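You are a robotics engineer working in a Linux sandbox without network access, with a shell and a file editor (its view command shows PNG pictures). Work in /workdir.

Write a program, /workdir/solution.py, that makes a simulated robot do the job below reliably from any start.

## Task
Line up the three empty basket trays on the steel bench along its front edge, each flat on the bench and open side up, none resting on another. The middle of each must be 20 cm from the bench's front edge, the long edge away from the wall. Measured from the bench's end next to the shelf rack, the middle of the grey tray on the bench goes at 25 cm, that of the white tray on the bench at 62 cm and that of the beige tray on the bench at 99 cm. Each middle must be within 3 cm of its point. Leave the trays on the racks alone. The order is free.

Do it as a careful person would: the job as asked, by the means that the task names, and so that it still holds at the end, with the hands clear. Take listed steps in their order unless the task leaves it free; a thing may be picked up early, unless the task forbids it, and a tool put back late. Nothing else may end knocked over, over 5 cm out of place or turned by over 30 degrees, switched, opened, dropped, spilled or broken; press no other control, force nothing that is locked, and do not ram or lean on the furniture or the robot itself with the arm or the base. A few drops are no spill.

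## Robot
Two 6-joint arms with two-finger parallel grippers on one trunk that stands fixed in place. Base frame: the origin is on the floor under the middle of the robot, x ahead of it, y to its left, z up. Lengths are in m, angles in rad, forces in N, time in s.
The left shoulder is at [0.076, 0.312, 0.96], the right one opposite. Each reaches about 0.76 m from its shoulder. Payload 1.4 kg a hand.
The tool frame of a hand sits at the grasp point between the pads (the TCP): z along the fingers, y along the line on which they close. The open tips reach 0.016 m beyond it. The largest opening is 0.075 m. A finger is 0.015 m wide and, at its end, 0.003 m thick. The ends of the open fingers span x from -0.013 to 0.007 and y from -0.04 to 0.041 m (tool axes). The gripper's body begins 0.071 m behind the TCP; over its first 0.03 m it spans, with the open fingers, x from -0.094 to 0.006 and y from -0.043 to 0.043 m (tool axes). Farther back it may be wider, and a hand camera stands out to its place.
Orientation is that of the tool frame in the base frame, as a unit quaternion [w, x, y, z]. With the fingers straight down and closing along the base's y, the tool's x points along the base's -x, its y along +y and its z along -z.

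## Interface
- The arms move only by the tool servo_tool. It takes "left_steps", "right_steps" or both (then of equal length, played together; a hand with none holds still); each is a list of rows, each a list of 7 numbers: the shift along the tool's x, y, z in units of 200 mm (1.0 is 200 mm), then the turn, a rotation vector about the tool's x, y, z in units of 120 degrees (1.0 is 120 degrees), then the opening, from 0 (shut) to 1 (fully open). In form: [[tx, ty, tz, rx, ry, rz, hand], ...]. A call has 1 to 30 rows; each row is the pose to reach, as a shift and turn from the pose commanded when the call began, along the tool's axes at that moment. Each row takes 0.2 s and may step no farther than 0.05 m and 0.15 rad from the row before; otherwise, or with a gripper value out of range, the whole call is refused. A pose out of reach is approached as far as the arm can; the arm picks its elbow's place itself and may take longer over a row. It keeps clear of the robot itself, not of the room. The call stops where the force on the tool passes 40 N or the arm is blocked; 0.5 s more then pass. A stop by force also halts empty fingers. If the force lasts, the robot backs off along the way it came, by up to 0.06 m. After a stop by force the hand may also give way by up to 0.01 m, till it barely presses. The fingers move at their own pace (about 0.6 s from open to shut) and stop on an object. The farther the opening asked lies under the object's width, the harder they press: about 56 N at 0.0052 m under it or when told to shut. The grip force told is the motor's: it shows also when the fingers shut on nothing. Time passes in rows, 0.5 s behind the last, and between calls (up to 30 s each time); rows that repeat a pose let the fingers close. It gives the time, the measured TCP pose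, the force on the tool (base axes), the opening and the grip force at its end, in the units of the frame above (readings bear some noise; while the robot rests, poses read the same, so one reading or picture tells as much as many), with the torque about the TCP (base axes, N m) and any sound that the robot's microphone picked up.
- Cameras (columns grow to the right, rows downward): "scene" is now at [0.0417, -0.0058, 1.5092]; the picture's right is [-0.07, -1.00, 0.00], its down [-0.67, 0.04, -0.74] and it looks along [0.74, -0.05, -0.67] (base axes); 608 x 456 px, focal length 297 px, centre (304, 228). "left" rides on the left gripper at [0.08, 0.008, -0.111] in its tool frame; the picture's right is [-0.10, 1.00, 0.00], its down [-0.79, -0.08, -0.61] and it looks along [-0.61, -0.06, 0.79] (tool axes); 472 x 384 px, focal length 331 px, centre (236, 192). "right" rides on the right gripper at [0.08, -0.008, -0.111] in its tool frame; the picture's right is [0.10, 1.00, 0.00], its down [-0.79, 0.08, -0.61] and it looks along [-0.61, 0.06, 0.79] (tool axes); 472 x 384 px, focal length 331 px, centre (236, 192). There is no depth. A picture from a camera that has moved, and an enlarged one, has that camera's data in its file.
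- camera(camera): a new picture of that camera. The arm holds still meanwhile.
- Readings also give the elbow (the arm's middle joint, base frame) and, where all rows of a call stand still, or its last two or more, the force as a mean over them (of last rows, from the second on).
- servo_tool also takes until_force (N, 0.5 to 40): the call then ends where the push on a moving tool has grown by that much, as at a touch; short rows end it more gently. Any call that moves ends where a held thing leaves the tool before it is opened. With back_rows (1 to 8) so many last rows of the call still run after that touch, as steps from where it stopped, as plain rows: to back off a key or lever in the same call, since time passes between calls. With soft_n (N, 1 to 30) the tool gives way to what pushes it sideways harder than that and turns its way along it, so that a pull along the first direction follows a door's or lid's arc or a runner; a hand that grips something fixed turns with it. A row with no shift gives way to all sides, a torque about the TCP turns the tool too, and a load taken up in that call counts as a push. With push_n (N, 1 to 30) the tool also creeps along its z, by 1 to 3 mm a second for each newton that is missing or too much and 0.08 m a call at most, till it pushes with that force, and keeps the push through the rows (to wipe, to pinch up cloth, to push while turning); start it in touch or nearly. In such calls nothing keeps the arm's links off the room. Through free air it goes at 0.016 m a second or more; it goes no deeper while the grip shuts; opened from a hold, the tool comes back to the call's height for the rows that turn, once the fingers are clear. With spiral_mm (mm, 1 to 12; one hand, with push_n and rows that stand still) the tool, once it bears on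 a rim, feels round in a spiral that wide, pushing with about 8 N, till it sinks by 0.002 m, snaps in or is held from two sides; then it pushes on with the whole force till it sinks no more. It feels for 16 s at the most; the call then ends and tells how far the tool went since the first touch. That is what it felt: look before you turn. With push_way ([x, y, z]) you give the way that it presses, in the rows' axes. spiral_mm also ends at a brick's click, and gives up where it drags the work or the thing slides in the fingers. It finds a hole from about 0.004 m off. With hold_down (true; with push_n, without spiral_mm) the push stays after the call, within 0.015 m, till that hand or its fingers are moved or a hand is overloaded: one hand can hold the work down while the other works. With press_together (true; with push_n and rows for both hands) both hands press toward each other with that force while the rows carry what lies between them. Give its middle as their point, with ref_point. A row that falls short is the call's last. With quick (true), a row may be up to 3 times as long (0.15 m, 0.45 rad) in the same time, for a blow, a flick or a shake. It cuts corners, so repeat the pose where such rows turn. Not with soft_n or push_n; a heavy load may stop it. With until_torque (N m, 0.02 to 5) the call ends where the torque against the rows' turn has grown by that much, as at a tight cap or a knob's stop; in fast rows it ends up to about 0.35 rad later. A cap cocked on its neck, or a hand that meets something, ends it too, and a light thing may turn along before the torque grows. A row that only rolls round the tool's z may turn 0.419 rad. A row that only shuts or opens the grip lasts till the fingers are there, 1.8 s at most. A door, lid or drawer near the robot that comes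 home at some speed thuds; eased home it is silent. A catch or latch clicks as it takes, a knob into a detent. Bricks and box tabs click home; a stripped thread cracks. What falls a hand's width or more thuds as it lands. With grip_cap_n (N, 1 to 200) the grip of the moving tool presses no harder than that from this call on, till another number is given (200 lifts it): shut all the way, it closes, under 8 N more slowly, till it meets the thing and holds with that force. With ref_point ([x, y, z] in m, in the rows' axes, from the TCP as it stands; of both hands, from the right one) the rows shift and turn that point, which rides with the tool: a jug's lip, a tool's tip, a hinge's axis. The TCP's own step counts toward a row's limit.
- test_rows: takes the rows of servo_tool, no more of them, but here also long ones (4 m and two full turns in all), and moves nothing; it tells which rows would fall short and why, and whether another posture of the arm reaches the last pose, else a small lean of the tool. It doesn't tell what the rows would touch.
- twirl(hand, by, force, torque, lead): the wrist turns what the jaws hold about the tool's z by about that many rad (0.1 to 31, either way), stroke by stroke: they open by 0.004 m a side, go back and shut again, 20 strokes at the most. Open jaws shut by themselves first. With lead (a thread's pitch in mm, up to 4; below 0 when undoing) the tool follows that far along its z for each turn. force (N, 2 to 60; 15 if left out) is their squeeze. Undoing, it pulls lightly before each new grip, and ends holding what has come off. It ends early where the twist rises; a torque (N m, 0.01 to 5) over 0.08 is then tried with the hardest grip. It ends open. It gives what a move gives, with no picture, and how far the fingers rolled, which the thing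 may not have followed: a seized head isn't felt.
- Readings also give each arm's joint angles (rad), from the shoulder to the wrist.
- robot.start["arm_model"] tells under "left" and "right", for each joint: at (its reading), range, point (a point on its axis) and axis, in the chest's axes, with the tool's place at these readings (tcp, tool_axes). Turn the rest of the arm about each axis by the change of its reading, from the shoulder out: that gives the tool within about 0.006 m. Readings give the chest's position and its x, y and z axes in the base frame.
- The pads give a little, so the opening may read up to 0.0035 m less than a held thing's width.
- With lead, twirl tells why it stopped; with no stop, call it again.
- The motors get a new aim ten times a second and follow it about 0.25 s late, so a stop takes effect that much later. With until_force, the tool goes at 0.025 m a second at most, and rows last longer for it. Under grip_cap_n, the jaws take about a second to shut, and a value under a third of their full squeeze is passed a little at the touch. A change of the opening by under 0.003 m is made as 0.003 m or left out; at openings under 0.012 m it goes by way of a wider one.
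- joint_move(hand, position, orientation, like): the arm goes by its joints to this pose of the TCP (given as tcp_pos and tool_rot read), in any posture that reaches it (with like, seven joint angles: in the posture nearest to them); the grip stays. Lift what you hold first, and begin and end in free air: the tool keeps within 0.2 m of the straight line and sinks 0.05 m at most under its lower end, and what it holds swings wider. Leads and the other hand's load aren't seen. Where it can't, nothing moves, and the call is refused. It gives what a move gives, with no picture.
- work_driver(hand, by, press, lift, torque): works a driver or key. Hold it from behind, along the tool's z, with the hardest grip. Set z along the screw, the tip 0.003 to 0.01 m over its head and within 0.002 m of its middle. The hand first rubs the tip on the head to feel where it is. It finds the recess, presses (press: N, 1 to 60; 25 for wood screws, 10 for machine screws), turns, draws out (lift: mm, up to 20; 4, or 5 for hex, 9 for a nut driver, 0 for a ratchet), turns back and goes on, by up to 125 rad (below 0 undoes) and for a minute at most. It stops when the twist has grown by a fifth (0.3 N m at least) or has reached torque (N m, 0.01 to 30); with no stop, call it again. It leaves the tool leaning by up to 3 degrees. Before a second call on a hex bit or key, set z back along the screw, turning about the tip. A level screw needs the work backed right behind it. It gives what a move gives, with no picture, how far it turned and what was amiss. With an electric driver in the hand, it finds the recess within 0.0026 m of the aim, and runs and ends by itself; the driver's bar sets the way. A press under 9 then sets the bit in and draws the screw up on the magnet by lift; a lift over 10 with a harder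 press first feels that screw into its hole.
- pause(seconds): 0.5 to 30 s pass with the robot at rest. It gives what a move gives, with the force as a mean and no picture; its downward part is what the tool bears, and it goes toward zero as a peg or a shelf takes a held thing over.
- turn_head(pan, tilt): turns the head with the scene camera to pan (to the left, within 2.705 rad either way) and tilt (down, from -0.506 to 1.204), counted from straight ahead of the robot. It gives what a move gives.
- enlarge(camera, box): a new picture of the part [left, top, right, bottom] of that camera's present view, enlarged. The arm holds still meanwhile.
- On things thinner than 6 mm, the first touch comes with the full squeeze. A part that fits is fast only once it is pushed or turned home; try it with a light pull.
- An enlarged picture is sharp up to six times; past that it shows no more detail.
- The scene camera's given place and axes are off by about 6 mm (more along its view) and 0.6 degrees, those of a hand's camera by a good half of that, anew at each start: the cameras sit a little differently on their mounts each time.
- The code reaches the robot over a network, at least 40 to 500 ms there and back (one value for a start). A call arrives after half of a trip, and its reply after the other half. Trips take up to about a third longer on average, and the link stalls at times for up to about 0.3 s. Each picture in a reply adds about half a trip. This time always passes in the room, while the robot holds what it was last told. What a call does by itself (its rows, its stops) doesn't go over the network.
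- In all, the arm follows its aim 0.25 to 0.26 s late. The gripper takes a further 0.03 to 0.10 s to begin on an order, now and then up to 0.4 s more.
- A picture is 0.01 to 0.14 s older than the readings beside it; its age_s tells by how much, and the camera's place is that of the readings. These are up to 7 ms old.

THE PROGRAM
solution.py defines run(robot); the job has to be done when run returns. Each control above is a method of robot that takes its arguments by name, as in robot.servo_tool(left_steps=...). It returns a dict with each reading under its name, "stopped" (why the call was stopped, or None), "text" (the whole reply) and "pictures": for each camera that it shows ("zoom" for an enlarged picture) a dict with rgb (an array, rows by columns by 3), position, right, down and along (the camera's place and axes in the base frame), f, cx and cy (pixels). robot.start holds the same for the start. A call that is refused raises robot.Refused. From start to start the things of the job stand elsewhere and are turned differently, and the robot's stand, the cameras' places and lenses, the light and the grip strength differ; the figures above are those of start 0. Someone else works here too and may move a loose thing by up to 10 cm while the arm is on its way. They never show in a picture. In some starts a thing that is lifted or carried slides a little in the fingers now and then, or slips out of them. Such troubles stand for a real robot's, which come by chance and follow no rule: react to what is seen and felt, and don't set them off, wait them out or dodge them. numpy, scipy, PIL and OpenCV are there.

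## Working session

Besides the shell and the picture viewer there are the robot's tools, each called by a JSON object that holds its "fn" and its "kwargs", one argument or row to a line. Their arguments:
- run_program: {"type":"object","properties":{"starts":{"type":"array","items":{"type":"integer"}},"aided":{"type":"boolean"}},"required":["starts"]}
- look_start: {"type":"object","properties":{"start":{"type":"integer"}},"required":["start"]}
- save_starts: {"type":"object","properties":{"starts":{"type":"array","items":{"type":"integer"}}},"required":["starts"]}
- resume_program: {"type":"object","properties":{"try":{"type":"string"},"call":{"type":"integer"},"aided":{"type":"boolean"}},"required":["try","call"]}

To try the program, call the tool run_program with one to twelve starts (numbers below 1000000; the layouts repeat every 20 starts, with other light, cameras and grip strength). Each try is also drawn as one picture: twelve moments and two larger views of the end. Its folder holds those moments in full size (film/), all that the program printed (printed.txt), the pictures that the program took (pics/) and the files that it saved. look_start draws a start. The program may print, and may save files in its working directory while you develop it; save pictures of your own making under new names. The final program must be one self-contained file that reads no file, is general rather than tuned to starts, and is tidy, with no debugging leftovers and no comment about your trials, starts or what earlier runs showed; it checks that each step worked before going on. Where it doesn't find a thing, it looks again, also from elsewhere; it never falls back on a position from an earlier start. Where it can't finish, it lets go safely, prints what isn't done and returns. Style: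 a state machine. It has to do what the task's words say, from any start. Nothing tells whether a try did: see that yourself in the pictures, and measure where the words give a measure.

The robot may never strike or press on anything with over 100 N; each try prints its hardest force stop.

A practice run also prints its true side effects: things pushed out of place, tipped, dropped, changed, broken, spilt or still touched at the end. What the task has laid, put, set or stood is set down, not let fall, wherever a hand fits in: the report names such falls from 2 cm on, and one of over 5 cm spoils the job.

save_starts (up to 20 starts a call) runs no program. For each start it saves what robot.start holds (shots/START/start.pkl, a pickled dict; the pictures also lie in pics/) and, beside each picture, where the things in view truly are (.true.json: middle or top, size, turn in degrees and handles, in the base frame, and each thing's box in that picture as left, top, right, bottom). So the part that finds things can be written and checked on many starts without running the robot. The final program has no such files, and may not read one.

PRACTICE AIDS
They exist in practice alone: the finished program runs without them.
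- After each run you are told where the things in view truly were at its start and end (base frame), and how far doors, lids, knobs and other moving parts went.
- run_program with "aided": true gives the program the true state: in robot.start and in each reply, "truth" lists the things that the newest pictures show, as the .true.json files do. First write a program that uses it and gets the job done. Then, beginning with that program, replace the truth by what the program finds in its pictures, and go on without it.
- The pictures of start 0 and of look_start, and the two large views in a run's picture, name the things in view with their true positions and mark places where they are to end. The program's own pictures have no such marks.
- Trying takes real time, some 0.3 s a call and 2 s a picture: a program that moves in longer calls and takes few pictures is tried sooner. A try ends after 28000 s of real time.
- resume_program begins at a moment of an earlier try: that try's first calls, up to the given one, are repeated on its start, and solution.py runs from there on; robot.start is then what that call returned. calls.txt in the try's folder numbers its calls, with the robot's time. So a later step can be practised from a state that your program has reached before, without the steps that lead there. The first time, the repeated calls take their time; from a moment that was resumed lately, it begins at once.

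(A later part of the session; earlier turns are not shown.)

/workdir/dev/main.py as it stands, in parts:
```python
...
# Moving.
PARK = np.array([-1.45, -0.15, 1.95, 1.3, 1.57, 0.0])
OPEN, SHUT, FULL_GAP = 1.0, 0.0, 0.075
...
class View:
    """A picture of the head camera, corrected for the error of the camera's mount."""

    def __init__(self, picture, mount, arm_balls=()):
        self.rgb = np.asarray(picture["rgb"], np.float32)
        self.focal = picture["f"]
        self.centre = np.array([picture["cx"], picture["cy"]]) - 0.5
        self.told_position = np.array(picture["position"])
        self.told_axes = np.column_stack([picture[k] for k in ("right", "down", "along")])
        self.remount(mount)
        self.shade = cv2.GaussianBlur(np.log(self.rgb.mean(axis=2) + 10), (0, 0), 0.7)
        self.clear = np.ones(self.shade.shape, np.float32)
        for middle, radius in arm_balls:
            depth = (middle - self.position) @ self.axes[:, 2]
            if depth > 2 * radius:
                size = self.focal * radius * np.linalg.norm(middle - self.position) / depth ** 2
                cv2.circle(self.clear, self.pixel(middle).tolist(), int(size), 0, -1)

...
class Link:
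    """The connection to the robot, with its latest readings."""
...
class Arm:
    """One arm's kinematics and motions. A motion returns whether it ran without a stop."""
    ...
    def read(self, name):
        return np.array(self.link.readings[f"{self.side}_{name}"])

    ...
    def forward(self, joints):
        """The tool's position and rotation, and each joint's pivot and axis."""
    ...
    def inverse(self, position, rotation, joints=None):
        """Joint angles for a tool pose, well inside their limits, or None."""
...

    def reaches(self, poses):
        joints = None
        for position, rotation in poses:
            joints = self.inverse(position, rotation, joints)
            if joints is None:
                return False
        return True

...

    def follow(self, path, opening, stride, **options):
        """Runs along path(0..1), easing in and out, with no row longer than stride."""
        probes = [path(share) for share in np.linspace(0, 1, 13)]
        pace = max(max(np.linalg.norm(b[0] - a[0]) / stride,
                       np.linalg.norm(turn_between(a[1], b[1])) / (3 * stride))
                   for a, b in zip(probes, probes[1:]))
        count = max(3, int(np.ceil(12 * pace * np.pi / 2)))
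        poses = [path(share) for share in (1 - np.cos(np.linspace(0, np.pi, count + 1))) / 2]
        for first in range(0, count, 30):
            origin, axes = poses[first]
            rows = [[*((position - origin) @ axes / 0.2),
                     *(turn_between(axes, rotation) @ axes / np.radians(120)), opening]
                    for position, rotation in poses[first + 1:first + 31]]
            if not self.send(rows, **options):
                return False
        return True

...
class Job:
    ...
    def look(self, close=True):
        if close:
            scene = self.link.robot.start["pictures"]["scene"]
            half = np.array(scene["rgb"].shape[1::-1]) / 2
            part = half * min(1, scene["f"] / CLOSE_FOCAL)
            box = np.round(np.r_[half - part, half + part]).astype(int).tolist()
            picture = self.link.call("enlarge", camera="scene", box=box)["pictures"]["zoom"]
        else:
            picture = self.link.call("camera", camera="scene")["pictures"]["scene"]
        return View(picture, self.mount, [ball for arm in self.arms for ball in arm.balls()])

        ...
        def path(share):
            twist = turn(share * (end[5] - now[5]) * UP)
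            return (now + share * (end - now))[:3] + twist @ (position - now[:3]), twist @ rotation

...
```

View /workdir/pics/a.png

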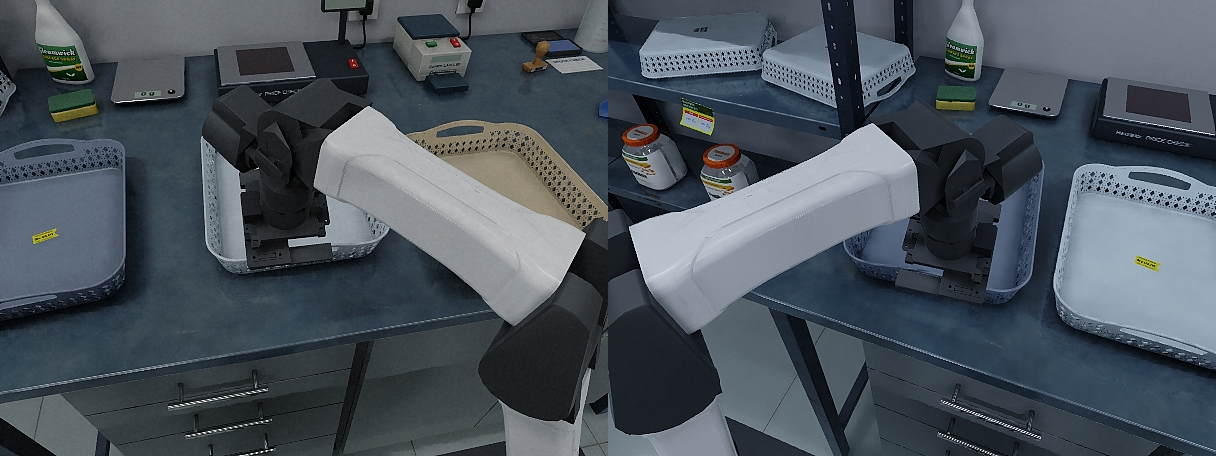

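```bash
cd /workdir; python3 - <<'EOF'
s=open('dev/main.py').read()
s=s.replace("PARK = np.array([-1.45, -0.15, 1.95, 1.3, 1.57, 0.0])","PARK = np.array([-1.45, -0.15, 1.5, 1.3, 1.57, 0.0])")
a=s.index('    def reaches(self'); b=s.index('    def follow(self')
s=s[:a]+'''    def postures(self, poses):
        """Joint angles for a run of neighbouring tool poses, or None if one is out of reach."""
        found = []
        for position, rotation in poses:
            joints = self.inverse(position, rotation, found[-1] if found else None)
            if joints is None:
                return None
            found.append(joints)
        return found

    def balls(self, joints, gap):
        """Rows of middle and radius of balls that together cover the arm, the gripper and its camera."""
        position, rotation, pivots, _ = self.forward(joints)

        def hand(*offset):
            return position + rotation @ offset

        rods = [(pivots[1], pivots[2], 0.05), (pivots[2], pivots[3], 0.045),
                (pivots[3], pivots[4], 0.04), (hand(-0.044, 0, -0.18), hand(-0.044, 0, -0.1), 0.036),
                (hand(-0.07, -0.03, -0.08), hand(-0.07, 0.03, -0.08), 0.028),
                (hand(-0.02, -0.03, -0.08), hand(-0.02, 0.03, -0.08), 0.028),
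                (hand(0, 0, -0.1), hand(0.085, 0, -0.115), 0.016)]
        rods += [(hand(-0.03, side, -0.06), hand(0, side, 0), 0.014) for side in (-gap / 2, gap / 2)]
        return np.vstack([np.linspace([*a, radius], [*b, radius], 9) for a, b, radius in rods])

'''+s[b:]
s=s.replace('''        for middle, radius in arm_balls:
''','''        for middle, radius in zip(arm_balls[:, :3], arm_balls[:, 3]):
''').replace("mount, arm_balls=()):","mount, arm_balls):")
s=s.replace('''        return View(picture, self.mount, [ball for arm in self.arms for ball in arm.balls()])''','''        balls = [arm.balls(arm.joints(), arm.read("finger_gap")) for arm in self.arms]
        return View(picture, self.mount, np.vstack(balls))''')
open('dev/main.py','w').write(s)
EOF
cp dev/main.py solution.py
sed -i 's/return \[b for h in (.left.,.right.) for b in S.Arm(link,h).balls()\]/return np.vstack([a.balls(a.joints(),a.read("finger_gap")) for a in [S.Arm(link,h) for h in ("left","right")]])/' dev/offline.py
python3 - <<'EOF'
import sys,pickle; sys.path.insert(0,'.')
import numpy as np, solution as S, cv2
from PIL import Image
class R: pass
def balls(st,rd):
    r=R(); r.start=st; link=S.Link(r); link.readings.update(rd)
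    return np.vstack([a.balls(a.joints(),a.read("finger_gap")) for a in [S.Arm(link,h) for h in ("left","right")]])
st=pickle.load(open('shots/9/start.pkl','rb')); log=pickle.load(open('runs/004_start9/log.pkl','rb'))
r=R(); r.start=st; print(S.Arm(S.Link(r),'left').forward(S.PARK)[0])
m,E=pickle.load(open('dev/model.pkl','rb'))
im=Image.new('RGB',(1216,912))
for j,k in enumerate((0,5,8,13)):
    v=S.View(log[k][1]['pictures']['zoom'],E[5],balls(st,log[k][2]))
    a=v.rgb.astype(np.uint8).copy(); a[cv2.morphologyEx(v.clear,cv2.MORPH_GRADIENT,np.ones((2,2)))>0]=(255,0,0)
    im.paste(Image.fromarray(a),((j%2)*608,(j//2)*456))
im.save('pics/a.png')
EOF
```

```text
[0.09399697 0.57917605 1.1007215 ]
```

View /workdir/pics/a.png

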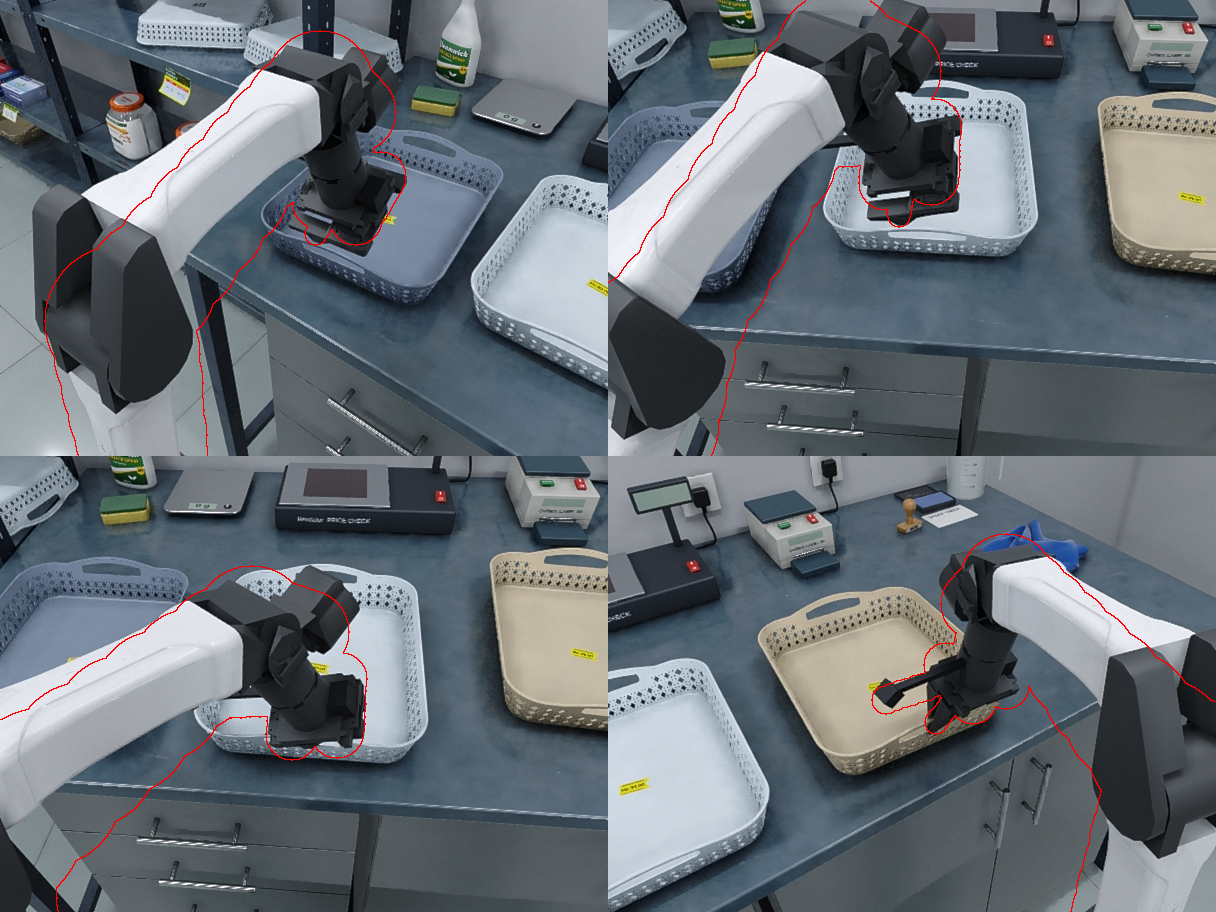

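```bash
cd /workdir && wc -l dev/main.py && cat dev/main.py | sed -n 1,420p
```

```text
864 dev/main.py
"""Lines up three basket trays along the front edge of a steel bench.

The head camera finds the trays by their rims and the bench by its edges. Each
tray is pinched by its near wall and slid over the bench to its place, watched
all the way, and at the end all three are measured again with the hands clear.

A tray's pose is [x, y, z, roll, pitch, yaw] of the middle of its underside.
"""
import itertools
from collections import namedtuple
from enum import Enum, auto

import cv2
import numpy as np
from scipy.spatial.transform import Rotation

# The task.
FROM_FRONT = 0.20
FROM_END = {"grey": 0.25, "white": 0.62, "beige": 0.99}
ALLOWED_MISS = 0.03

# The things. The bench's height is a first guess, refined from the pictures.
BENCH_HEIGHT = 0.94
BEVEL = 0.004
TRAY_HALF = np.array([0.1792, 0.1489])
TRAY_CORNER = 0.0518
RIM_HEIGHT = 0.0573
HANDLE_HALF, HANDLE_RISE, HANDLE_FLARE = 0.0757, 0.014, 0.0038
WALL_SLOPE = np.radians(16)

# Looking.
CLOSE_FOCAL = 430
OVERVIEWS = [(0.0, 0.8), (0.5, 0.8), (-0.5, 0.8), (0.2, 0.6), (-0.2, 1.0)]
WORKSPACE = np.array([[0.3, -0.9], [0.95, 0.9]])
MOUNT_SPREAD = np.array([0.004] * 3 + [0.008] * 3)

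# Moving.
PARK = np.array([-1.45, -0.15, 1.5, 1.3, 1.57, 0.0])
OPEN, SHUT, FULL_GAP = 1.0, 0.0, 0.075
HOVER, HOVER_LEAN = 0.085, 0.15
JOINT_MARGIN = 0.06
CLEARANCE = 0.012
MAX_APPROACHES = 16
UP = np.array([0.0, 0.0, 1.0])


# ---------------------------------------------------------------- geometry

def turn(vector):
    return Rotation.from_rotvec(vector).as_matrix()


def turn_between(first, second):
    return Rotation.from_matrix(second @ first.T).as_rotvec()


def attitude(pose):
    return Rotation.from_euler("xyz", pose[3:]).as_matrix()


def place(points, pose):
    """Takes points from a tray's frame to the base frame."""
    return points @ attitude(pose).T + pose[:3]


def resting(x, y, top, yaw):
    """A tray flat on the bench; its two ends are alike, so yaw stays within a half turn."""
    return np.array([x, y, top, 0.0, 0.0, (yaw + np.pi / 2) % np.pi - np.pi / 2])


def distance(first, second):
    return np.hypot(*(first[:2] - second[:2]))


def robust_fit(errors, values, scale, rounds):
    """Gauss-Newton steps on errors(values), in which errors well above scale count little."""
    for _ in range(rounds):
        now = errors(values)
        slopes = np.column_stack([(errors(values + nudge) - now) / 1e-4
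                                  for nudge in 1e-4 * np.eye(len(values))])
        weighted = slopes.T / (1 + (now / scale) ** 2)
        values = values - np.linalg.solve(weighted @ slopes + np.eye(len(values)), weighted @ now)
    return values


def rim_outline(count=128):
    """Even points round the rim from the middle of the near wall, and their outward normals."""
    arcs = []
    for quarter, signs in enumerate([(-1, -1), (1, -1), (1, 1), (-1, 1)]):
        angles = np.pi * (1 + (quarter + np.linspace(0, 1, 24)) / 2)
        arcs.append((TRAY_HALF - TRAY_CORNER) * signs
                    + TRAY_CORNER * np.c_[np.cos(angles), np.sin(angles)])
    line = np.vstack([[-TRAY_HALF[0], 0], *arcs, [-TRAY_HALF[0], 0]])
    along = np.r_[0, np.cumsum(np.linalg.norm(np.diff(line, axis=0), axis=1))]
    at = np.arange(count) * along[-1] / count
    x, y = (np.interp(at, along, values) for values in line.T)
    normals = np.c_[np.roll(y, -1) - np.roll(y, 1), np.roll(x, 1) - np.roll(x, -1), 0 * x]
    normals /= np.linalg.norm(normals, axis=1, keepdims=True)
    handle = np.maximum(0, 1 - (y / HANDLE_HALF) ** 2)
    points = np.c_[x + np.sign(x) * HANDLE_FLARE * handle, y, RIM_HEIGHT + HANDLE_RISE * handle]
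    return points, normals


RIM, RIM_NORMALS = rim_outline()
FOOT = (RIM - 0.015 * RIM_NORMALS) * [1, 1, 0]


def gap_to(points, pose):
    """The least level distance from the points to a tray's outline, negative inside it."""
    beyond = np.abs((points - pose[:3]) @ attitude(pose))[:, :2] - (TRAY_HALF - TRAY_CORNER)
    outside = np.linalg.norm(np.maximum(beyond, 0), axis=1)
    return (outside + np.minimum(beyond.max(axis=1), 0)).min() - TRAY_CORNER


def route_is_clear(start, end, others):
    """Whether a tray slid straight from start to end keeps off the other trays."""
    for other in others:
        gaps = [gap_to(place(RIM, start + share * (end - start)), other)
                for share in np.linspace(0, 1, 9)]
        if min(gaps) < min(CLEARANCE, gaps[0] - 0.003):
            return False
    return True


# ---------------------------------------------------------------- pictures

class View:
    """A picture of the head camera, corrected for the error of the camera's mount."""

    def __init__(self, picture, mount, arm_balls):
        self.rgb = np.asarray(picture["rgb"], np.float32)
        self.focal = picture["f"]
        self.centre = np.array([picture["cx"], picture["cy"]]) - 0.5
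        self.told_position = np.array(picture["position"])
        self.told_axes = np.column_stack([picture[k] for k in ("right", "down", "along")])
        self.remount(mount)
        self.shade = cv2.GaussianBlur(np.log(self.rgb.mean(axis=2) + 10), (0, 0), 0.7)
        self.clear = np.ones(self.shade.shape, np.float32)
        for middle, radius in zip(arm_balls[:, :3], arm_balls[:, 3]):
            depth = (middle - self.position) @ self.axes[:, 2]
            if depth > 2 * radius:
                size = self.focal * radius * np.linalg.norm(middle - self.position) / depth ** 2
                cv2.circle(self.clear, self.pixel(middle).tolist(), int(size), 0, -1)

    def remount(self, mount):
        self.position = self.told_position + self.told_axes @ mount[:3]
        self.axes = self.told_axes @ turn(mount[3:])

    def project(self, points):
        local = (points - self.position) @ self.axes
        return self.centre + self.focal * local[..., :2] / np.maximum(local[..., 2:], 0.02)

    def pixel(self, points):
        return np.round(self.project(points)).astype(np.int32)

    @staticmethod
    def sample(image, pixels):
        grid = pixels.reshape(len(pixels), -1, 2).astype(np.float32)
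        values = cv2.remap(image, grid, None, cv2.INTER_LINEAR)
        return values.reshape(pixels.shape[:-1] + image.shape[2:])

    def shows(self, points):
        """Which of the points lie in the picture and are not behind an arm."""
        return self.sample(self.clear, self.project(points)) > 0.99

    def bare(self, points, trays):
        """Which of the points are in sight and not behind a tray either."""
        clear = self.clear.copy()
        for pose in trays:
            body = np.vstack([RIM + 0.008 * RIM_NORMALS, FOOT + 0.015 * RIM_NORMALS])
            cv2.fillConvexPoly(clear, cv2.convexHull(self.pixel(place(body, pose))), 0)
        return self.sample(clear, self.project(points)) > 0.99


def level_grid(xs, ys, z):
    return np.stack(np.broadcast_arrays(xs[:, None], ys[None, :], z), axis=-1)


def shrunk(mask, size):
    return cv2.erode(mask.astype(np.uint8), np.ones((size, size), np.uint8), borderValue=0) > 0


# ---------------------------------------------------------------- finding the trays

Edges = namedtuple("Edges", "index pixels normals")
Sighting = namedtuple("Sighting", "pose merit")


class Lie(Enum):
    """How a fitted tray may lie: the free parts of its pose, and how firmly it keeps to the bench."""
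    FLAT = ([0, 1, 5], 0)
    TILTED = ([0, 1, 2, 3, 4, 5], 2000)
    UNCALIBRATED = ([0, 1, 2, 3, 4, 5], 100)


def rim_candidates(view, top, low, high, yaws, count):
    """The likeliest poses of a tray with its middle between low and high, seen from above."""
    cell, border, ways = 0.004, 60, 24
    xs, ys = (np.arange(a - border * cell, b + border * cell, cell) for a, b in zip(low, high))
    grid = level_grid(xs, ys, top + RIM_HEIGHT)
    shade = view.sample(view.shade, view.project(grid))
    seen = shrunk(view.shows(grid), 5).astype(np.float32)
    rows, columns = np.mgrid[-6:7, -6:7]
    darkening = []
    for angle in np.arange(ways) * 2 * np.pi / ways:
        across = rows * np.cos(angle) + columns * np.sin(angle)
        along = columns * np.cos(angle) - rows * np.sin(angle)
        kernel = -across * np.exp(-across ** 2 / 1.6 - along ** 2 / 14)
        step = cv2.filter2D(shade, -1, 2 * kernel / np.abs(kernel).sum())
        darkening.append(cv2.dilate(np.clip(step / 0.12, 0, 1), np.ones((3, 3))) * seen)

    plain = np.flatnonzero(RIM[:, 2] < RIM_HEIGHT + 0.002)[::2]
    height, width = len(xs) - 2 * border, len(ys) - 2 * border
    best, best_yaw = np.zeros((2, height, width), np.float32)
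    for yaw in yaws:
        offsets = np.round(RIM[plain] @ turn(yaw * UP).T / cell).astype(int) + border
        facing = np.arctan2(RIM_NORMALS[plain, 1], RIM_NORMALS[plain, 0]) + yaw
        total, visible = np.zeros((2, height, width), np.float32)
        for (i, j, _), way in zip(offsets, np.round(facing * ways / (2 * np.pi)).astype(int)):
            total += darkening[way % ways][i:i + height, j:j + width]
            visible += seen[i:i + height, j:j + width]
        score = total / (visible + 0.2 * len(plain))
        best_yaw[score > best] = yaw
        best = np.maximum(best, score)

    poses = []
    for _ in range(count):
        i, j = np.unravel_index(best.argmax(), best.shape)
        poses.append(resting(xs[i + border], ys[j + border], top, best_yaw[i, j]))
        best[max(0, i - 5):i + 6, max(0, j - 5):j + 6] = 0
    return poses


def rim_edges(view, pose, reach):
    """The light-to-dark steps within reach pixels of where a tray's rim is expected."""
    pixels = view.project(place(RIM, pose))
    tangents = np.roll(pixels, -1, axis=0) - np.roll(pixels, 1, axis=0)
    tangents /= np.linalg.norm(tangents, axis=1, keepdims=True) + 1e-9
    normals = np.c_[-tangents[:, 1], tangents[:, 0]]
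    offsets = np.arange(-reach - 0.5, reach + 0.51, 0.25)
    probes = pixels[:, None] + normals[:, None] * offsets[:, None]
    shade = np.mean([view.sample(view.shade, probes + side * tangents[:, None])
                     for side in (-2, -1, 0, 1, 2)], axis=0)
    steps, offsets = shade[:, :-4] - shade[:, 4:], offsets[2:-2]
    merit = np.minimum(steps, 0.2) * np.exp(-0.5 * (offsets / reach) ** 2) + 0.2 * steps
    merit[:, 1:-1][(steps[:, 1:-1] < steps[:, :-2]) | (steps[:, 1:-1] < steps[:, 2:])] = 0
    choice = merit[:, 1:-1].argmax(axis=1) + 1
    clear = view.sample(view.clear, pixels) > 0.99
    index = np.flatnonzero(clear & (merit[np.arange(len(RIM)), choice] > 0.035))
    return Edges(index, (pixels + normals * offsets[choice, None])[index], normals[index])


def edge_errors(view, pose, edges):
    return np.sum((view.project(place(RIM[edges.index], pose)) - edges.pixels) * edges.normals, 1)


def floor_colours(view, pose):
    """The colours of those spots of a tray's floor that neither its walls nor an arm hide."""
    spots = level_grid(np.linspace(-0.12, 0.12, 17), np.linspace(-0.09, 0.09, 13), 0.003)
    spots = place(spots.reshape(-1, 3), pose)
    opening = view.project(place(RIM - 0.012 * RIM_NORMALS, pose)).astype(np.float32)
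    pixels = view.project(spots)
    inside = [cv2.pointPolygonTest(opening, pixel, False) > 0 for pixel in pixels.tolist()]
    return view.sample(view.rgb, pixels)[view.shows(spots) & inside]


def fit_rim(view, guess, lie):
    """Fits a tray to the picture from a flat guess, or returns None where there is no tray."""
    pose = guess.copy()

    def errors(values):
        pose[free] = values
        dip = np.linalg.norm([0.13 * pose[3], 0.16 * pose[4], 0.002]) - 0.002
        return np.r_[edge_errors(view, pose, edges), 20 * pose[3:5], firmness * (pose[2] - dip - guess[2])]

    for stage, reach in enumerate(np.array([8, 5, 5, 4, 3, 2.5]) * max(0.7, view.focal / 500)):
        edges = rim_edges(view, pose, reach)
        if len(edges.index) < 20:
            return None
        free, firmness = (lie if stage >= 2 else Lie.FLAT).value
        pose[free] = robust_fit(errors, pose[free], reach / 4, 3)
    in_sight = view.shows(place(RIM, pose)).sum()
    hits = np.sum(np.abs(edge_errors(view, pose, rim_edges(view, pose, 4))) < 1.0)
    floor = np.log(floor_colours(view, pose) + 10)
    even = len(floor) < 30 or np.mean(np.abs(floor - np.median(floor, axis=0)).max(axis=1) < 0.2) > 0.7
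    if in_sight < 0.33 * len(RIM) or hits < 0.72 * in_sight or not even:
        return None
    return Sighting(pose, (3 * hits - 2 * in_sight) / len(RIM))


def find_trays(view, top):
    """The poses of all the trays within reach, the best seen first."""
    guesses = rim_candidates(view, top, *WORKSPACE, np.radians(np.arange(-90, 90, 3)), 16)
    sightings = filter(None, [fit_rim(view, guess, Lie.UNCALIBRATED) for guess in guesses])
    found = []
    for pose, merit in sorted(sightings, key=lambda sighting: -sighting.merit):
        if merit > 0.4 and all(distance(pose, other) > 0.2 for other in found):
            found.append(pose)
    return found


def track_tray(view, top, last, lie):
    """The pose of a tray at or near the place where it is expected, or None."""
    last = resting(last[0], last[1], top, last[5])
    guesses = rim_candidates(view, top, last[:2] - 0.13, last[:2] + 0.13,
                             last[5] + np.radians(np.arange(-36, 37, 3)), 3)
    sightings = list(filter(None, [fit_rim(view, guess, lie) for guess in [last] + guesses]))
    if not sightings:
        return None
    return max(sightings, key=lambda sighting: sighting.merit - distance(sighting.pose, last)).pose


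def calibrate(views, sightings, mount, top, trays):
    """Fits the camera's mount, the bench's height and the resting trays to all the views.

    sightings holds (view, number of the tray, pose as fitted in that view alone).
    """
    def unpack(values):
        return values[:6], values[6], [resting(x, y, values[6], yaw)
                                       for x, y, yaw in values[7:].reshape(-1, 3)]

    def errors(values):
        mount, top, poses = unpack(values)
        for view in views:
            view.remount(mount)
        return np.concatenate([edge_errors(view, poses[k], edges) for view, k, edges in measured]
                              + [mount / MOUNT_SPREAD, [(top - BENCH_HEIGHT) / 0.005]])

    values = np.r_[mount, top, np.ravel([pose[[0, 1, 5]] for pose in trays])]
    measured = [(view, k, rim_edges(view, pose, 2.5)) for view, k, pose in sightings]
    for scale in (4, 1, 1):
        values = robust_fit(errors, values, scale, 4)
        misfit = np.median(np.abs(errors(values)))
        measured = [(view, k, rim_edges(view, pose, 2.5))
                    for view in views for k, pose in enumerate(unpack(values)[2])]
    return unpack(values) if misfit < 0.7 else None


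def name_trays(colours):
    """Names three trays by their colours: beige is the warmest, white the lighter of the rest."""
    colours = np.array(colours)
    warmth = np.log(colours[:, 0] / colours[:, 2])
    beige = int(warmth.argmax())
    grey, white = sorted(set(range(3)) - {beige}, key=lambda k: colours[k].sum())
    if warmth[beige] - warmth[white] < 0.08 or colours[white].sum() < 1.12 * colours[grey].sum():
        return None
    return {"grey": grey, "white": white, "beige": beige}


# ---------------------------------------------------------------- finding the bench

def front_edge(views, top, trays):
    """The bench's front edge as (heading, offset): the first long dark step in front of the trays."""
    cell = 0.002
    middles = np.array(trays)[:, :2]
    xs = np.arange(0.1, middles[:, 0].max(), cell)
    ys = np.arange(middles[:, 1].min() - 0.15, middles[:, 1].max() + 0.15, 2 * cell)
    grid = level_grid(xs, ys, top)
    steps = np.zeros(grid.shape[:2], np.float32)
    for view in views:
        shade = cv2.blur(view.sample(view.shade, view.project(grid)), (3, 1))
        step = np.roll(shade, -1, axis=0) - np.roll(shade, 1, axis=0)
        steps = np.maximum(steps, step * shrunk(view.bare(grid, trays), 5))
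    points = grid[(steps > 0.1) & (steps >= cv2.dilate(steps, np.ones((5, 1))))][:, :2]

    headings = np.radians(np.arange(-20, 20, 0.25))
    bins = np.arange(0, xs[-1], cell)
    votes = np.array([np.histogram(points @ [np.cos(h), np.sin(h)], bins)[0] for h in headings])
    votes = cv2.boxFilter(votes.astype(np.float32), -1, (3, 1), normalize=False)
    long_lines = np.argwhere(votes > max(0.4 * len(ys), 0.6 * votes.max()))
    if not len(long_lines):
        return None
    nearest = long_lines[long_lines[:, 1] >= long_lines[:, 1].max() - 4]
    i, j = max(nearest, key=lambda cell_index: votes[tuple(cell_index)])
    on_line = np.abs(points @ [np.cos(headings[i]), np.sin(headings[i])] - bins[j] - cell / 2) < 0.004
    slope, x = np.polyfit(points[on_line, 1], points[on_line, 0], 1)
    heading = -np.arctan(slope)
    return heading, x * np.cos(heading) + BEVEL


def left_end(view, top, trays, heading, front):
    """Where the bench ends on the left: the first sharp edge square to its front, past the trays."""
    cell = 0.002
    axes = turn(heading * UP)
    start = max((pose[:3] @ axes)[1] for pose in trays)
    ys = np.arange(start - 0.05, start + 0.6, cell)
    grid = level_grid(front + np.arange(0.006, 0.25, cell), ys, top) @ axes.T
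    colour = cv2.GaussianBlur(np.log(view.sample(view.rgb, view.project(grid)) + 10), (3, 5), 0)
    step = np.abs(np.roll(colour, -1, axis=1) - np.roll(colour, 1, axis=1)).mean(axis=2)
    bare = shrunk(view.bare(grid, trays), 7)
    length = bare.sum(axis=0)
    sharpness = (np.clip((step - 0.03) / 0.07, 0, 1) * bare).sum(axis=0) / np.maximum(length, 10)
    sharp = np.flatnonzero(sharpness > 0.5)
    if not len(sharp) or sharp[0] < 10 or length[sharp[0] - 10] < 3:
        return None
    near = slice(sharp[0] - 2, sharp[0] + 5)
    strength = ((np.minimum(step, 0.4) * bare).sum(axis=0) / np.maximum(length, 10))[near]
    return np.average(ys[near], weights=strength ** 3)


# ---------------------------------------------------------------- the arms

class Link:
    """The connection to the robot, with its latest readings."""

    def __init__(self, robot):
        self.robot = robot
        self.readings = dict(robot.start)

    def call(self, control, **arguments):
        reply = getattr(self.robot, control)(**arguments)
        self.readings.update(reply)
        return reply


class Arm:
    """One arm's kinematics and motions. A motion returns whether it ran without a stop."""

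    def __init__(self, link, side):
        self.link, self.side = link, side
```

```bash
cd /workdir && sed -n 421,1000p dev/main.py
```

```text
        model = link.readings["arm_model"][side]
        chest = np.array(link.readings["chest position"])
        self.used = np.linalg.norm(model["axis"], axis=1) > 0.5
        self.zero, self.limits, self.pivots, self.axes = (
            np.array(model[key])[self.used] for key in ("at", "range", "point", "axis"))
        self.pivots += chest
        self.tcp = np.array(model["tcp"]) + chest
        self.tool = Rotation.from_matrix(np.transpose(model["tool_axes"])).as_matrix()

    def read(self, name):
        return np.array(self.link.readings[f"{self.side}_{name}"])

    def joints(self):
        return self.read("joint angles")[self.used]

    def pose(self):
        return self.read("tcp_pos"), Rotation.from_quat(np.roll(self.read("tool_rot"), -1)).as_matrix()

    def forward(self, joints):
        """The tool's position and rotation, and each joint's pivot and axis."""
        rotation, shift, pivots, axes = np.eye(3), np.zeros(3), [], []
        for pivot, axis, own in zip(self.pivots, self.axes, turn(self.axes * (joints - self.zero)[:, None])):
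            pivots.append(rotation @ pivot + shift)
            axes.append(rotation @ axis)
            shift = shift + rotation @ (pivot - own @ pivot)
            rotation = rotation @ own
        return rotation @ self.tcp + shift, rotation @ self.tool, np.array(pivots), np.array(axes)

    def inverse(self, position, rotation, joints=None):
        """Joint angles for a tool pose, well inside their limits, or None."""
        if joints is None:
            way = position - self.pivots[0]
            swing = np.arctan2(way[1], way[0]) * self.axes[0, 2]
            joints = np.array([swing, 0.4, 1.5, 1.0, 1.57, 0.0])
        low, high = self.limits[:, 0] + JOINT_MARGIN, self.limits[:, 1] - JOINT_MARGIN
        for _ in range(16):
            reached, reached_rotation, pivots, axes = self.forward(joints)
            error = np.r_[position - reached, 0.3 * turn_between(reached_rotation, rotation)]
            if np.linalg.norm(error) < 5e-4:
                return joints
            jacobian = np.vstack([np.cross(axes, reached - pivots).T, 0.3 * axes.T])
            step = np.linalg.solve(jacobian.T @ jacobian + 1e-4 * np.eye(6), jacobian.T @ error)
            joints = np.clip(joints + step / max(1, np.abs(step).max() / 0.5), low, high)
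        return None

    def postures(self, poses):
        """Joint angles for a run of neighbouring tool poses, or None if one is out of reach."""
        found = []
        for position, rotation in poses:
            joints = self.inverse(position, rotation, found[-1] if found else None)
            if joints is None:
                return None
            found.append(joints)
        return found

    def balls(self, joints, gap):
        """Rows of middle and radius of balls that together cover the arm, the gripper and its camera."""
        position, rotation, pivots, _ = self.forward(joints)

        def hand(*offset):
            return position + rotation @ offset

        rods = [(pivots[1], pivots[2], 0.05), (pivots[2], pivots[3], 0.045),
                (pivots[3], pivots[4], 0.04), (hand(-0.044, 0, -0.18), hand(-0.044, 0, -0.1), 0.036),
                (hand(-0.07, -0.03, -0.08), hand(-0.07, 0.03, -0.08), 0.028),
                (hand(-0.02, -0.03, -0.08), hand(-0.02, 0.03, -0.08), 0.028),
                (hand(0, 0, -0.1), hand(0.085, 0, -0.115), 0.016)]
        rods += [(hand(-0.03, side, -0.06), hand(0, side, 0), 0.014) for side in (-gap / 2, gap / 2)]
        return np.vstack([np.linspace([*a, radius], [*b, radius], 9) for a, b, radius in rods])

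    def follow(self, path, opening, stride, **options):
        """Runs along path(0..1), easing in and out, with no row longer than stride."""
        probes = [path(share) for share in np.linspace(0, 1, 13)]
        pace = max(max(np.linalg.norm(b[0] - a[0]) / stride,
                       np.linalg.norm(turn_between(a[1], b[1])) / (3 * stride))
                   for a, b in zip(probes, probes[1:]))
        count = max(3, int(np.ceil(12 * pace * np.pi / 2)))
        poses = [path(share) for share in (1 - np.cos(np.linspace(0, np.pi, count + 1))) / 2]
        for first in range(0, count, 30):
            origin, axes = poses[first]
            rows = [[*((position - origin) @ axes / 0.2),
                     *(turn_between(axes, rotation) @ axes / np.radians(120)), opening]
                    for position, rotation in poses[first + 1:first + 31]]
            if not self.send(rows, **options):
                return False
        return True

    def send(self, rows, **options):
        steps = {f"{self.side}_steps": np.array(rows, float).tolist()}
        return not self.link.call("servo_tool", **steps, **options)["stopped"]

    def swing(self, joints):
        start = self.joints()
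        return self.follow(lambda share: self.forward(start + share * (joints - start))[:2], OPEN, 0.044)

    def line(self, position, rotation, stride=0.02, **options):
        start, start_rotation = self.pose()
        twist = turn_between(start_rotation, rotation)
        return self.follow(
            lambda share: (start + share * (position - start), turn(share * twist) @ start_rotation),
            OPEN, stride, **options)

    def set_fingers(self, *openings):
        return self.send([[0, 0, 0, 0, 0, 0, opening] for opening in openings])

    def parked(self):
        return np.abs(self.joints() - PARK).max() < 0.15


# ---------------------------------------------------------------- planning

Grip = namedtuple("Grip", "site flip lean cant")
Plan = namedtuple("Plan", "name arm grip start end")

# Sites count along RIM; lean tips the fingers into the tray, cant tips the hand's camera down.
GRIPS = sorted(
    itertools.starmap(Grip, itertools.product(
        (0, 4, -4, 9, -9, 14, -14), (1, -1), WALL_SLOPE + np.radians([0, 4]), np.radians([0, 12, 24, -10]))),
    key=lambda grip: 0.04 * abs(grip.site) + 6 * (grip.lean - WALL_SLOPE) + 0.5 * abs(grip.cant))


def hand_pose(tray, grip, back=0.0):
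    """The tool's pose astride a tray's wall, or drawn back from there along the fingers."""
    inward = -RIM_NORMALS[grip.site]
    closing = grip.flip * inward
    upright = np.column_stack([np.cross(closing, -UP), closing, -UP])
    hinge = np.cross(inward, UP)
    rotation = turn(grip.lean * hinge) @ upright @ turn([0, -grip.cant, 0])
    position = RIM[grip.site] + 0.0095 * inward - 0.014 * UP - back * rotation[:, 2]
    rotation = turn(HOVER_LEAN * back / HOVER * hinge) @ rotation
    return place(position, tray), attitude(tray) @ rotation


def fingers_fit(tray, grip, others):
    """Whether the open fingers keep off the other trays."""
    position, rotation = hand_pose(tray, grip)
    fingers = position + np.outer([-0.5, 0.5], FULL_GAP * rotation[:, 1])
    return all(gap_to(fingers, other) > 0.02 for other in others)


def plan_slide(name, start, end, others, arms):
    """The handiest arm and grip that slide a tray from start to end, or None."""
    if not route_is_clear(start, end, others):
        return None
    for arm in sorted(arms, key=lambda arm: distance(arm.pivots[0], (start + end) / 2)):
        for grip in GRIPS:
            stations = [(start, 0), (start, HOVER / 2), (start, HOVER), ((start + end) / 2, 0),
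                        (end, 0), (end, HOVER / 2), (end, HOVER)]
            if (fingers_fit(start, grip, others) and fingers_fit(end, grip, others)
                    and arm.reaches(hand_pose(tray, grip, back) for tray, back in stations)):
                return Plan(name, arm, grip, start, end)
    return None


# ---------------------------------------------------------------- the state machine

class State(Enum):
    STOW = auto()
    SURVEY = auto()
    MEASURE_BENCH = auto()
    CHOOSE = auto()
    APPROACH = auto()
    AIM = auto()
    REACH_IN = auto()
    PINCH = auto()
    SLIDE = auto()
    RELEASE = auto()
    WITHDRAW = auto()
    INSPECT = auto()
    REPORT = auto()
    END = auto()


class Job:
    """Each state is the method of its name, which returns the next state."""

    def __init__(self, robot):
        self.link = Link(robot)
        self.arms = [Arm(self.link, side) for side in ("left", "right")]
        self.mount = np.zeros(6)
        self.top = BENCH_HEIGHT
        self.views = []
        self.trays, self.goals = {}, {}
        self.not_flat = set()
        self.plan = None
        self.approaches = self.surveys = self.slides = 0
        self.trouble = None

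    # Looking.

    def look(self, close=True):
        if close:
            scene = self.link.robot.start["pictures"]["scene"]
            half = np.array(scene["rgb"].shape[1::-1]) / 2
            part = half * min(1, scene["f"] / CLOSE_FOCAL)
            box = np.round(np.r_[half - part, half + part]).astype(int).tolist()
            picture = self.link.call("enlarge", camera="scene", box=box)["pictures"]["zoom"]
        else:
            picture = self.link.call("camera", camera="scene")["pictures"]["scene"]
        balls = [arm.balls(arm.joints(), arm.read("finger_gap")) for arm in self.arms]
        return View(picture, self.mount, np.vstack(balls))

    def face(self, point, aside=0.0):
        way = point[:3] - self.link.robot.start["pictures"]["scene"]["position"]
        self.link.call("turn_head", pan=float(np.arctan2(way[1], way[0]) + aside),
                       tilt=float(min(1.2, np.arctan2(-way[2], np.hypot(*way[:2])) + 0.04)))

    def flat(self, pose):
        return resting(pose[0], pose[1], self.top, pose[5])

    def others(self, name):
        return [pose for other, pose in self.trays.items() if other != name]

    def watch(self, lie):
        """Notes where the trays in sight stand now, and tells whether the one at hand is among them."""
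        view, in_sight = self.look(), set()
        for name, pose in self.trays.items():
            seen = track_tray(view, self.top, pose, lie if name == self.plan.name else Lie.FLAT)
            if seen is not None:
                self.trays[name] = self.flat(seen)
                in_sight.add(name)
        return self.plan.name in in_sight

    def miss(self, name):
        return distance(self.trays[name], self.goals[name])

    def give_up(self, trouble):
        self.trouble = trouble
        return State.REPORT

    # States.

    def stow(self):
        for arm in self.arms:
            for _ in range(3):
                if not arm.parked():
                    arm.swing(PARK)
            if not arm.parked():
                return self.give_up(f"the {arm.side} arm does not get out of the way")
        return State.INSPECT if self.goals else State.SURVEY

    def survey(self):
        """Finds and names the three trays and calibrates the camera on them."""
        if self.surveys == 5:
            return self.give_up("the three trays and the bench's edges were not all made out")
        self.views, sightings, trays = [], [], []
        for pan, tilt in np.roll(OVERVIEWS, -self.surveys, axis=0).tolist():
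            self.link.call("turn_head", pan=pan, tilt=tilt)
            self.views.append(self.look(close=False))
            for seen in find_trays(self.views[-1], self.top):
                if len(trays) < 3 and all(distance(seen, pose) > 0.2 for pose in trays):
                    sightings.append((self.views[-1], len(trays), seen))
                    trays.append(seen)
            if len(trays) == 3:
                break
        self.surveys += 1
        if len(trays) < 3:
            return State.SURVEY

        colours = {}
        for k in np.argsort([pose[1] for pose in trays]):
            self.face(trays[k])
            self.views.append(self.look())
            seen = track_tray(self.views[-1], self.top, trays[k], Lie.UNCALIBRATED)
            if seen is None:
                return State.SURVEY
            sightings.append((self.views[-1], k, seen))
            colours[k] = np.median(floor_colours(self.views[-1], seen), axis=0)
        names = name_trays([colours[k] for k in range(3)])
        fitted = calibrate(self.views, sightings, self.mount, self.top, trays)
        if names is None or fitted is None:
            return State.SURVEY
        self.mount, self.top, trays = fitted
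        self.trays = {name: trays[k] for name, k in names.items()}
        return State.INSPECT if self.goals else State.MEASURE_BENCH

    def measure_bench(self):
        """Sets the goals from the front edge and from the rack's end, on which two views must agree."""
        trays = list(self.trays.values())
        edge = front_edge(self.views, self.top, trays)
        if edge is None:
            return State.SURVEY
        heading, front = edge
        axes = turn(heading * UP)
        leftmost = max((pose[:3] @ axes)[1] for pose in trays)
        ends = [left_end(self.views[-1], self.top, trays, heading, front)]
        for aside in (-0.05, -0.4, 0.15, -0.25):
            self.face(axes @ [front + 0.08, leftmost + 0.25, self.top], aside)
            end = left_end(self.look(), self.top, trays, heading, front)
            same = [other for other in ends if None not in (end, other) and abs(end - other) < 0.006]
            if same:
                for name, along in FROM_END.items():
                    x, y, _ = axes @ [front + FROM_FRONT, np.mean(same + [end]) - along, 0]
                    self.goals[name] = resting(x, y, self.top, heading)
                return State.CHOOSE
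            ends.append(end)
        return State.SURVEY

    def choose(self):
        """Picks a tray that can go the whole way to its goal, else one that can go part of it."""
        patient = self.approaches < MAX_APPROACHES // 2
        todo = [name for name in self.goals
                if name in self.not_flat or self.miss(name) > (0.012 if patient else 0.02)
                or patient and abs(self.trays[name][5] - self.goals[name][5]) > np.radians(4)]
        if not todo:
            return State.REPORT
        if self.approaches == MAX_APPROACHES:
            return self.give_up("too many attempts")
        todo.sort(key=lambda name: min(gap_to(place(RIM, self.goals[name]), other)
                                       for other in self.others(name)), reverse=True)
        shares = [(1, 1, 1), (0.5, 0.5, 0.5), (0, 1, 0), (1, 0, 0), (0, 0, 1), (0.25, 0.25, 0.25)]
        for (ahead, aside, around), name in itertools.product(shares, todo):
            start = self.trays[name]
            step = (self.goals[name] - start) * [ahead, aside, 0, 0, 0, around]
            worthwhile = np.hypot(*step[:2]) + 0.2 * abs(step[5]) > 0.015
            if worthwhile or ahead == aside == around == 1:
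                self.plan = plan_slide(name, start, start + step, self.others(name), self.arms)
                if self.plan:
                    return State.APPROACH
        return self.give_up("no arm has a clear way to move what is left")

    def approach(self):
        name, arm, grip, start, end = self.plan
        self.approaches += 1
        self.face((start + end) / 2)
        position, rotation = hand_pose(start, grip, HOVER)
        joints = arm.inverse(position, rotation, arm.inverse(*hand_pose(start, grip)))
        if joints is not None and arm.swing(joints) and np.linalg.norm(arm.pose()[0] - position) < 0.04:
            return State.AIM
        print(f"The {arm.side} hand did not get to the {name} tray.")
        return State.STOW

    def aim(self):
        """From just above the wall, makes sure that the tray is still there and its way still free."""
        name, _, _, start, end = self.plan
        if (self.watch(Lie.FLAT) and distance(self.trays[name], start) < 0.015
                and abs(self.trays[name][5] - start[5]) < 0.08
                and route_is_clear(start, end, self.others(name))):
            return State.REACH_IN
        print(f"Things are no longer as they were at the {name} tray; looking again.")
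        return State.STOW

    def reach_in(self):
        name, arm, grip, _, _ = self.plan
        position, rotation = hand_pose(self.trays[name], grip)
        arm.line(position, rotation, until_force=20)
        if np.linalg.norm(arm.pose()[0] - position) < 0.016:
            return State.PINCH
        print(f"The fingers did not get astride the {name} tray's wall.")
        return State.WITHDRAW

    def pinch(self):
        self.plan.arm.set_fingers(SHUT)
        self.slides = 0
        return State.SLIDE

    def slide(self):
        """Looks at the held tray and slides it by what is still missing."""
        name, arm, grip, _, end = self.plan
        seen = self.watch(Lie.TILTED)
        now = self.trays[name]
        position, rotation = arm.pose()
        holding = 0.0006 < arm.read("finger_gap") < 0.012
        if not (seen and holding and distance(hand_pose(now, grip)[0], position) < 0.035):
            print(f"The {name} tray is not held as it should be.")
            return State.RELEASE
        there = distance(now, end) < 0.004 and abs(end[5] - now[5]) < np.radians(1.5)
        if there or self.slides == 4 or not route_is_clear(now, end, self.others(name)):
            return State.RELEASE

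        def path(share):
            twist = turn(share * (end[5] - now[5]) * UP)
            return (now + share * (end - now))[:3] + twist @ (position - now[:3]), twist @ rotation

        self.slides += 1
        if not arm.follow(path, SHUT, 0.012):
            print(f"The {name} tray's slide was stopped.")
            return State.RELEASE
        self.trays[name] = end
        return State.SLIDE

    def release(self):
        arm = self.plan.arm
        for _ in range(3):
            arm.set_fingers(0.08, 0.16, 0.3, 0.6, OPEN, OPEN)
            if arm.read("finger_gap") > 0.04:
                return State.WITHDRAW
        return self.give_up(f"the {arm.side} hand does not open")

    def withdraw(self):
        """Draws the fingers straight out of the tray, up to above all rims."""
        arm, grip = self.plan.arm, self.plan.grip
        for _ in range(3):
            position, rotation = arm.pose()
            rise = self.top + RIM_HEIGHT + HOVER - 0.005 - position[2]
            if rise < 0.02:
                return State.STOW
            hinge = grip.flip * np.cross(rotation[:, 1], UP)
            arm.line(position + rise / rotation[2, 2] * rotation[:, 2],
                     turn(HOVER_LEAN * rise / HOVER * hinge) @ rotation)
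        return self.give_up(f"the {arm.side} hand does not come clear")

    def inspect(self):
        """Measures all trays with both hands out of the way."""
        self.not_flat = set()
        for name, pose in self.trays.items():
            self.face(pose)
            seen = track_tray(self.look(), self.top, pose, Lie.TILTED)
            if seen is None:
                return State.SURVEY
            self.trays[name] = self.flat(seen)
            if place(FOOT, seen)[:, 2].max() > self.top + 0.015:
                self.not_flat.add(name)
        return State.CHOOSE

    def report(self):
        if self.trouble:
            print(f"Stopped early: {self.trouble}.")
        for name in FROM_END:
            if name not in self.goals:
                print(f"Not done: the {name} tray was not moved.")
            elif name in self.not_flat:
                print(f"Not done: the {name} tray does not lie flat.")
            else:
                verdict = "Done" if self.miss(name) < ALLOWED_MISS else "Not done"
                print(f"{verdict}: the {name} tray is {100 * self.miss(name):.1f} cm from its place.")
        return State.END


def run(robot):
    job = Job(robot)
    state, refusals = State.STOW, 0
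    while state is not State.END:
        try:
            state = getattr(job, state.name.lower())()
        except robot.Refused as refusal:
            print(f"A call was refused: {refusal}")
            refusals += 1
            if refusals > 5:
                state = job.give_up("the robot keeps refusing calls")
            elif state in (State.REACH_IN, State.PINCH, State.SLIDE, State.RELEASE, State.WITHDRAW):
                state = State.RELEASE
            else:
                state = State.STOW
```

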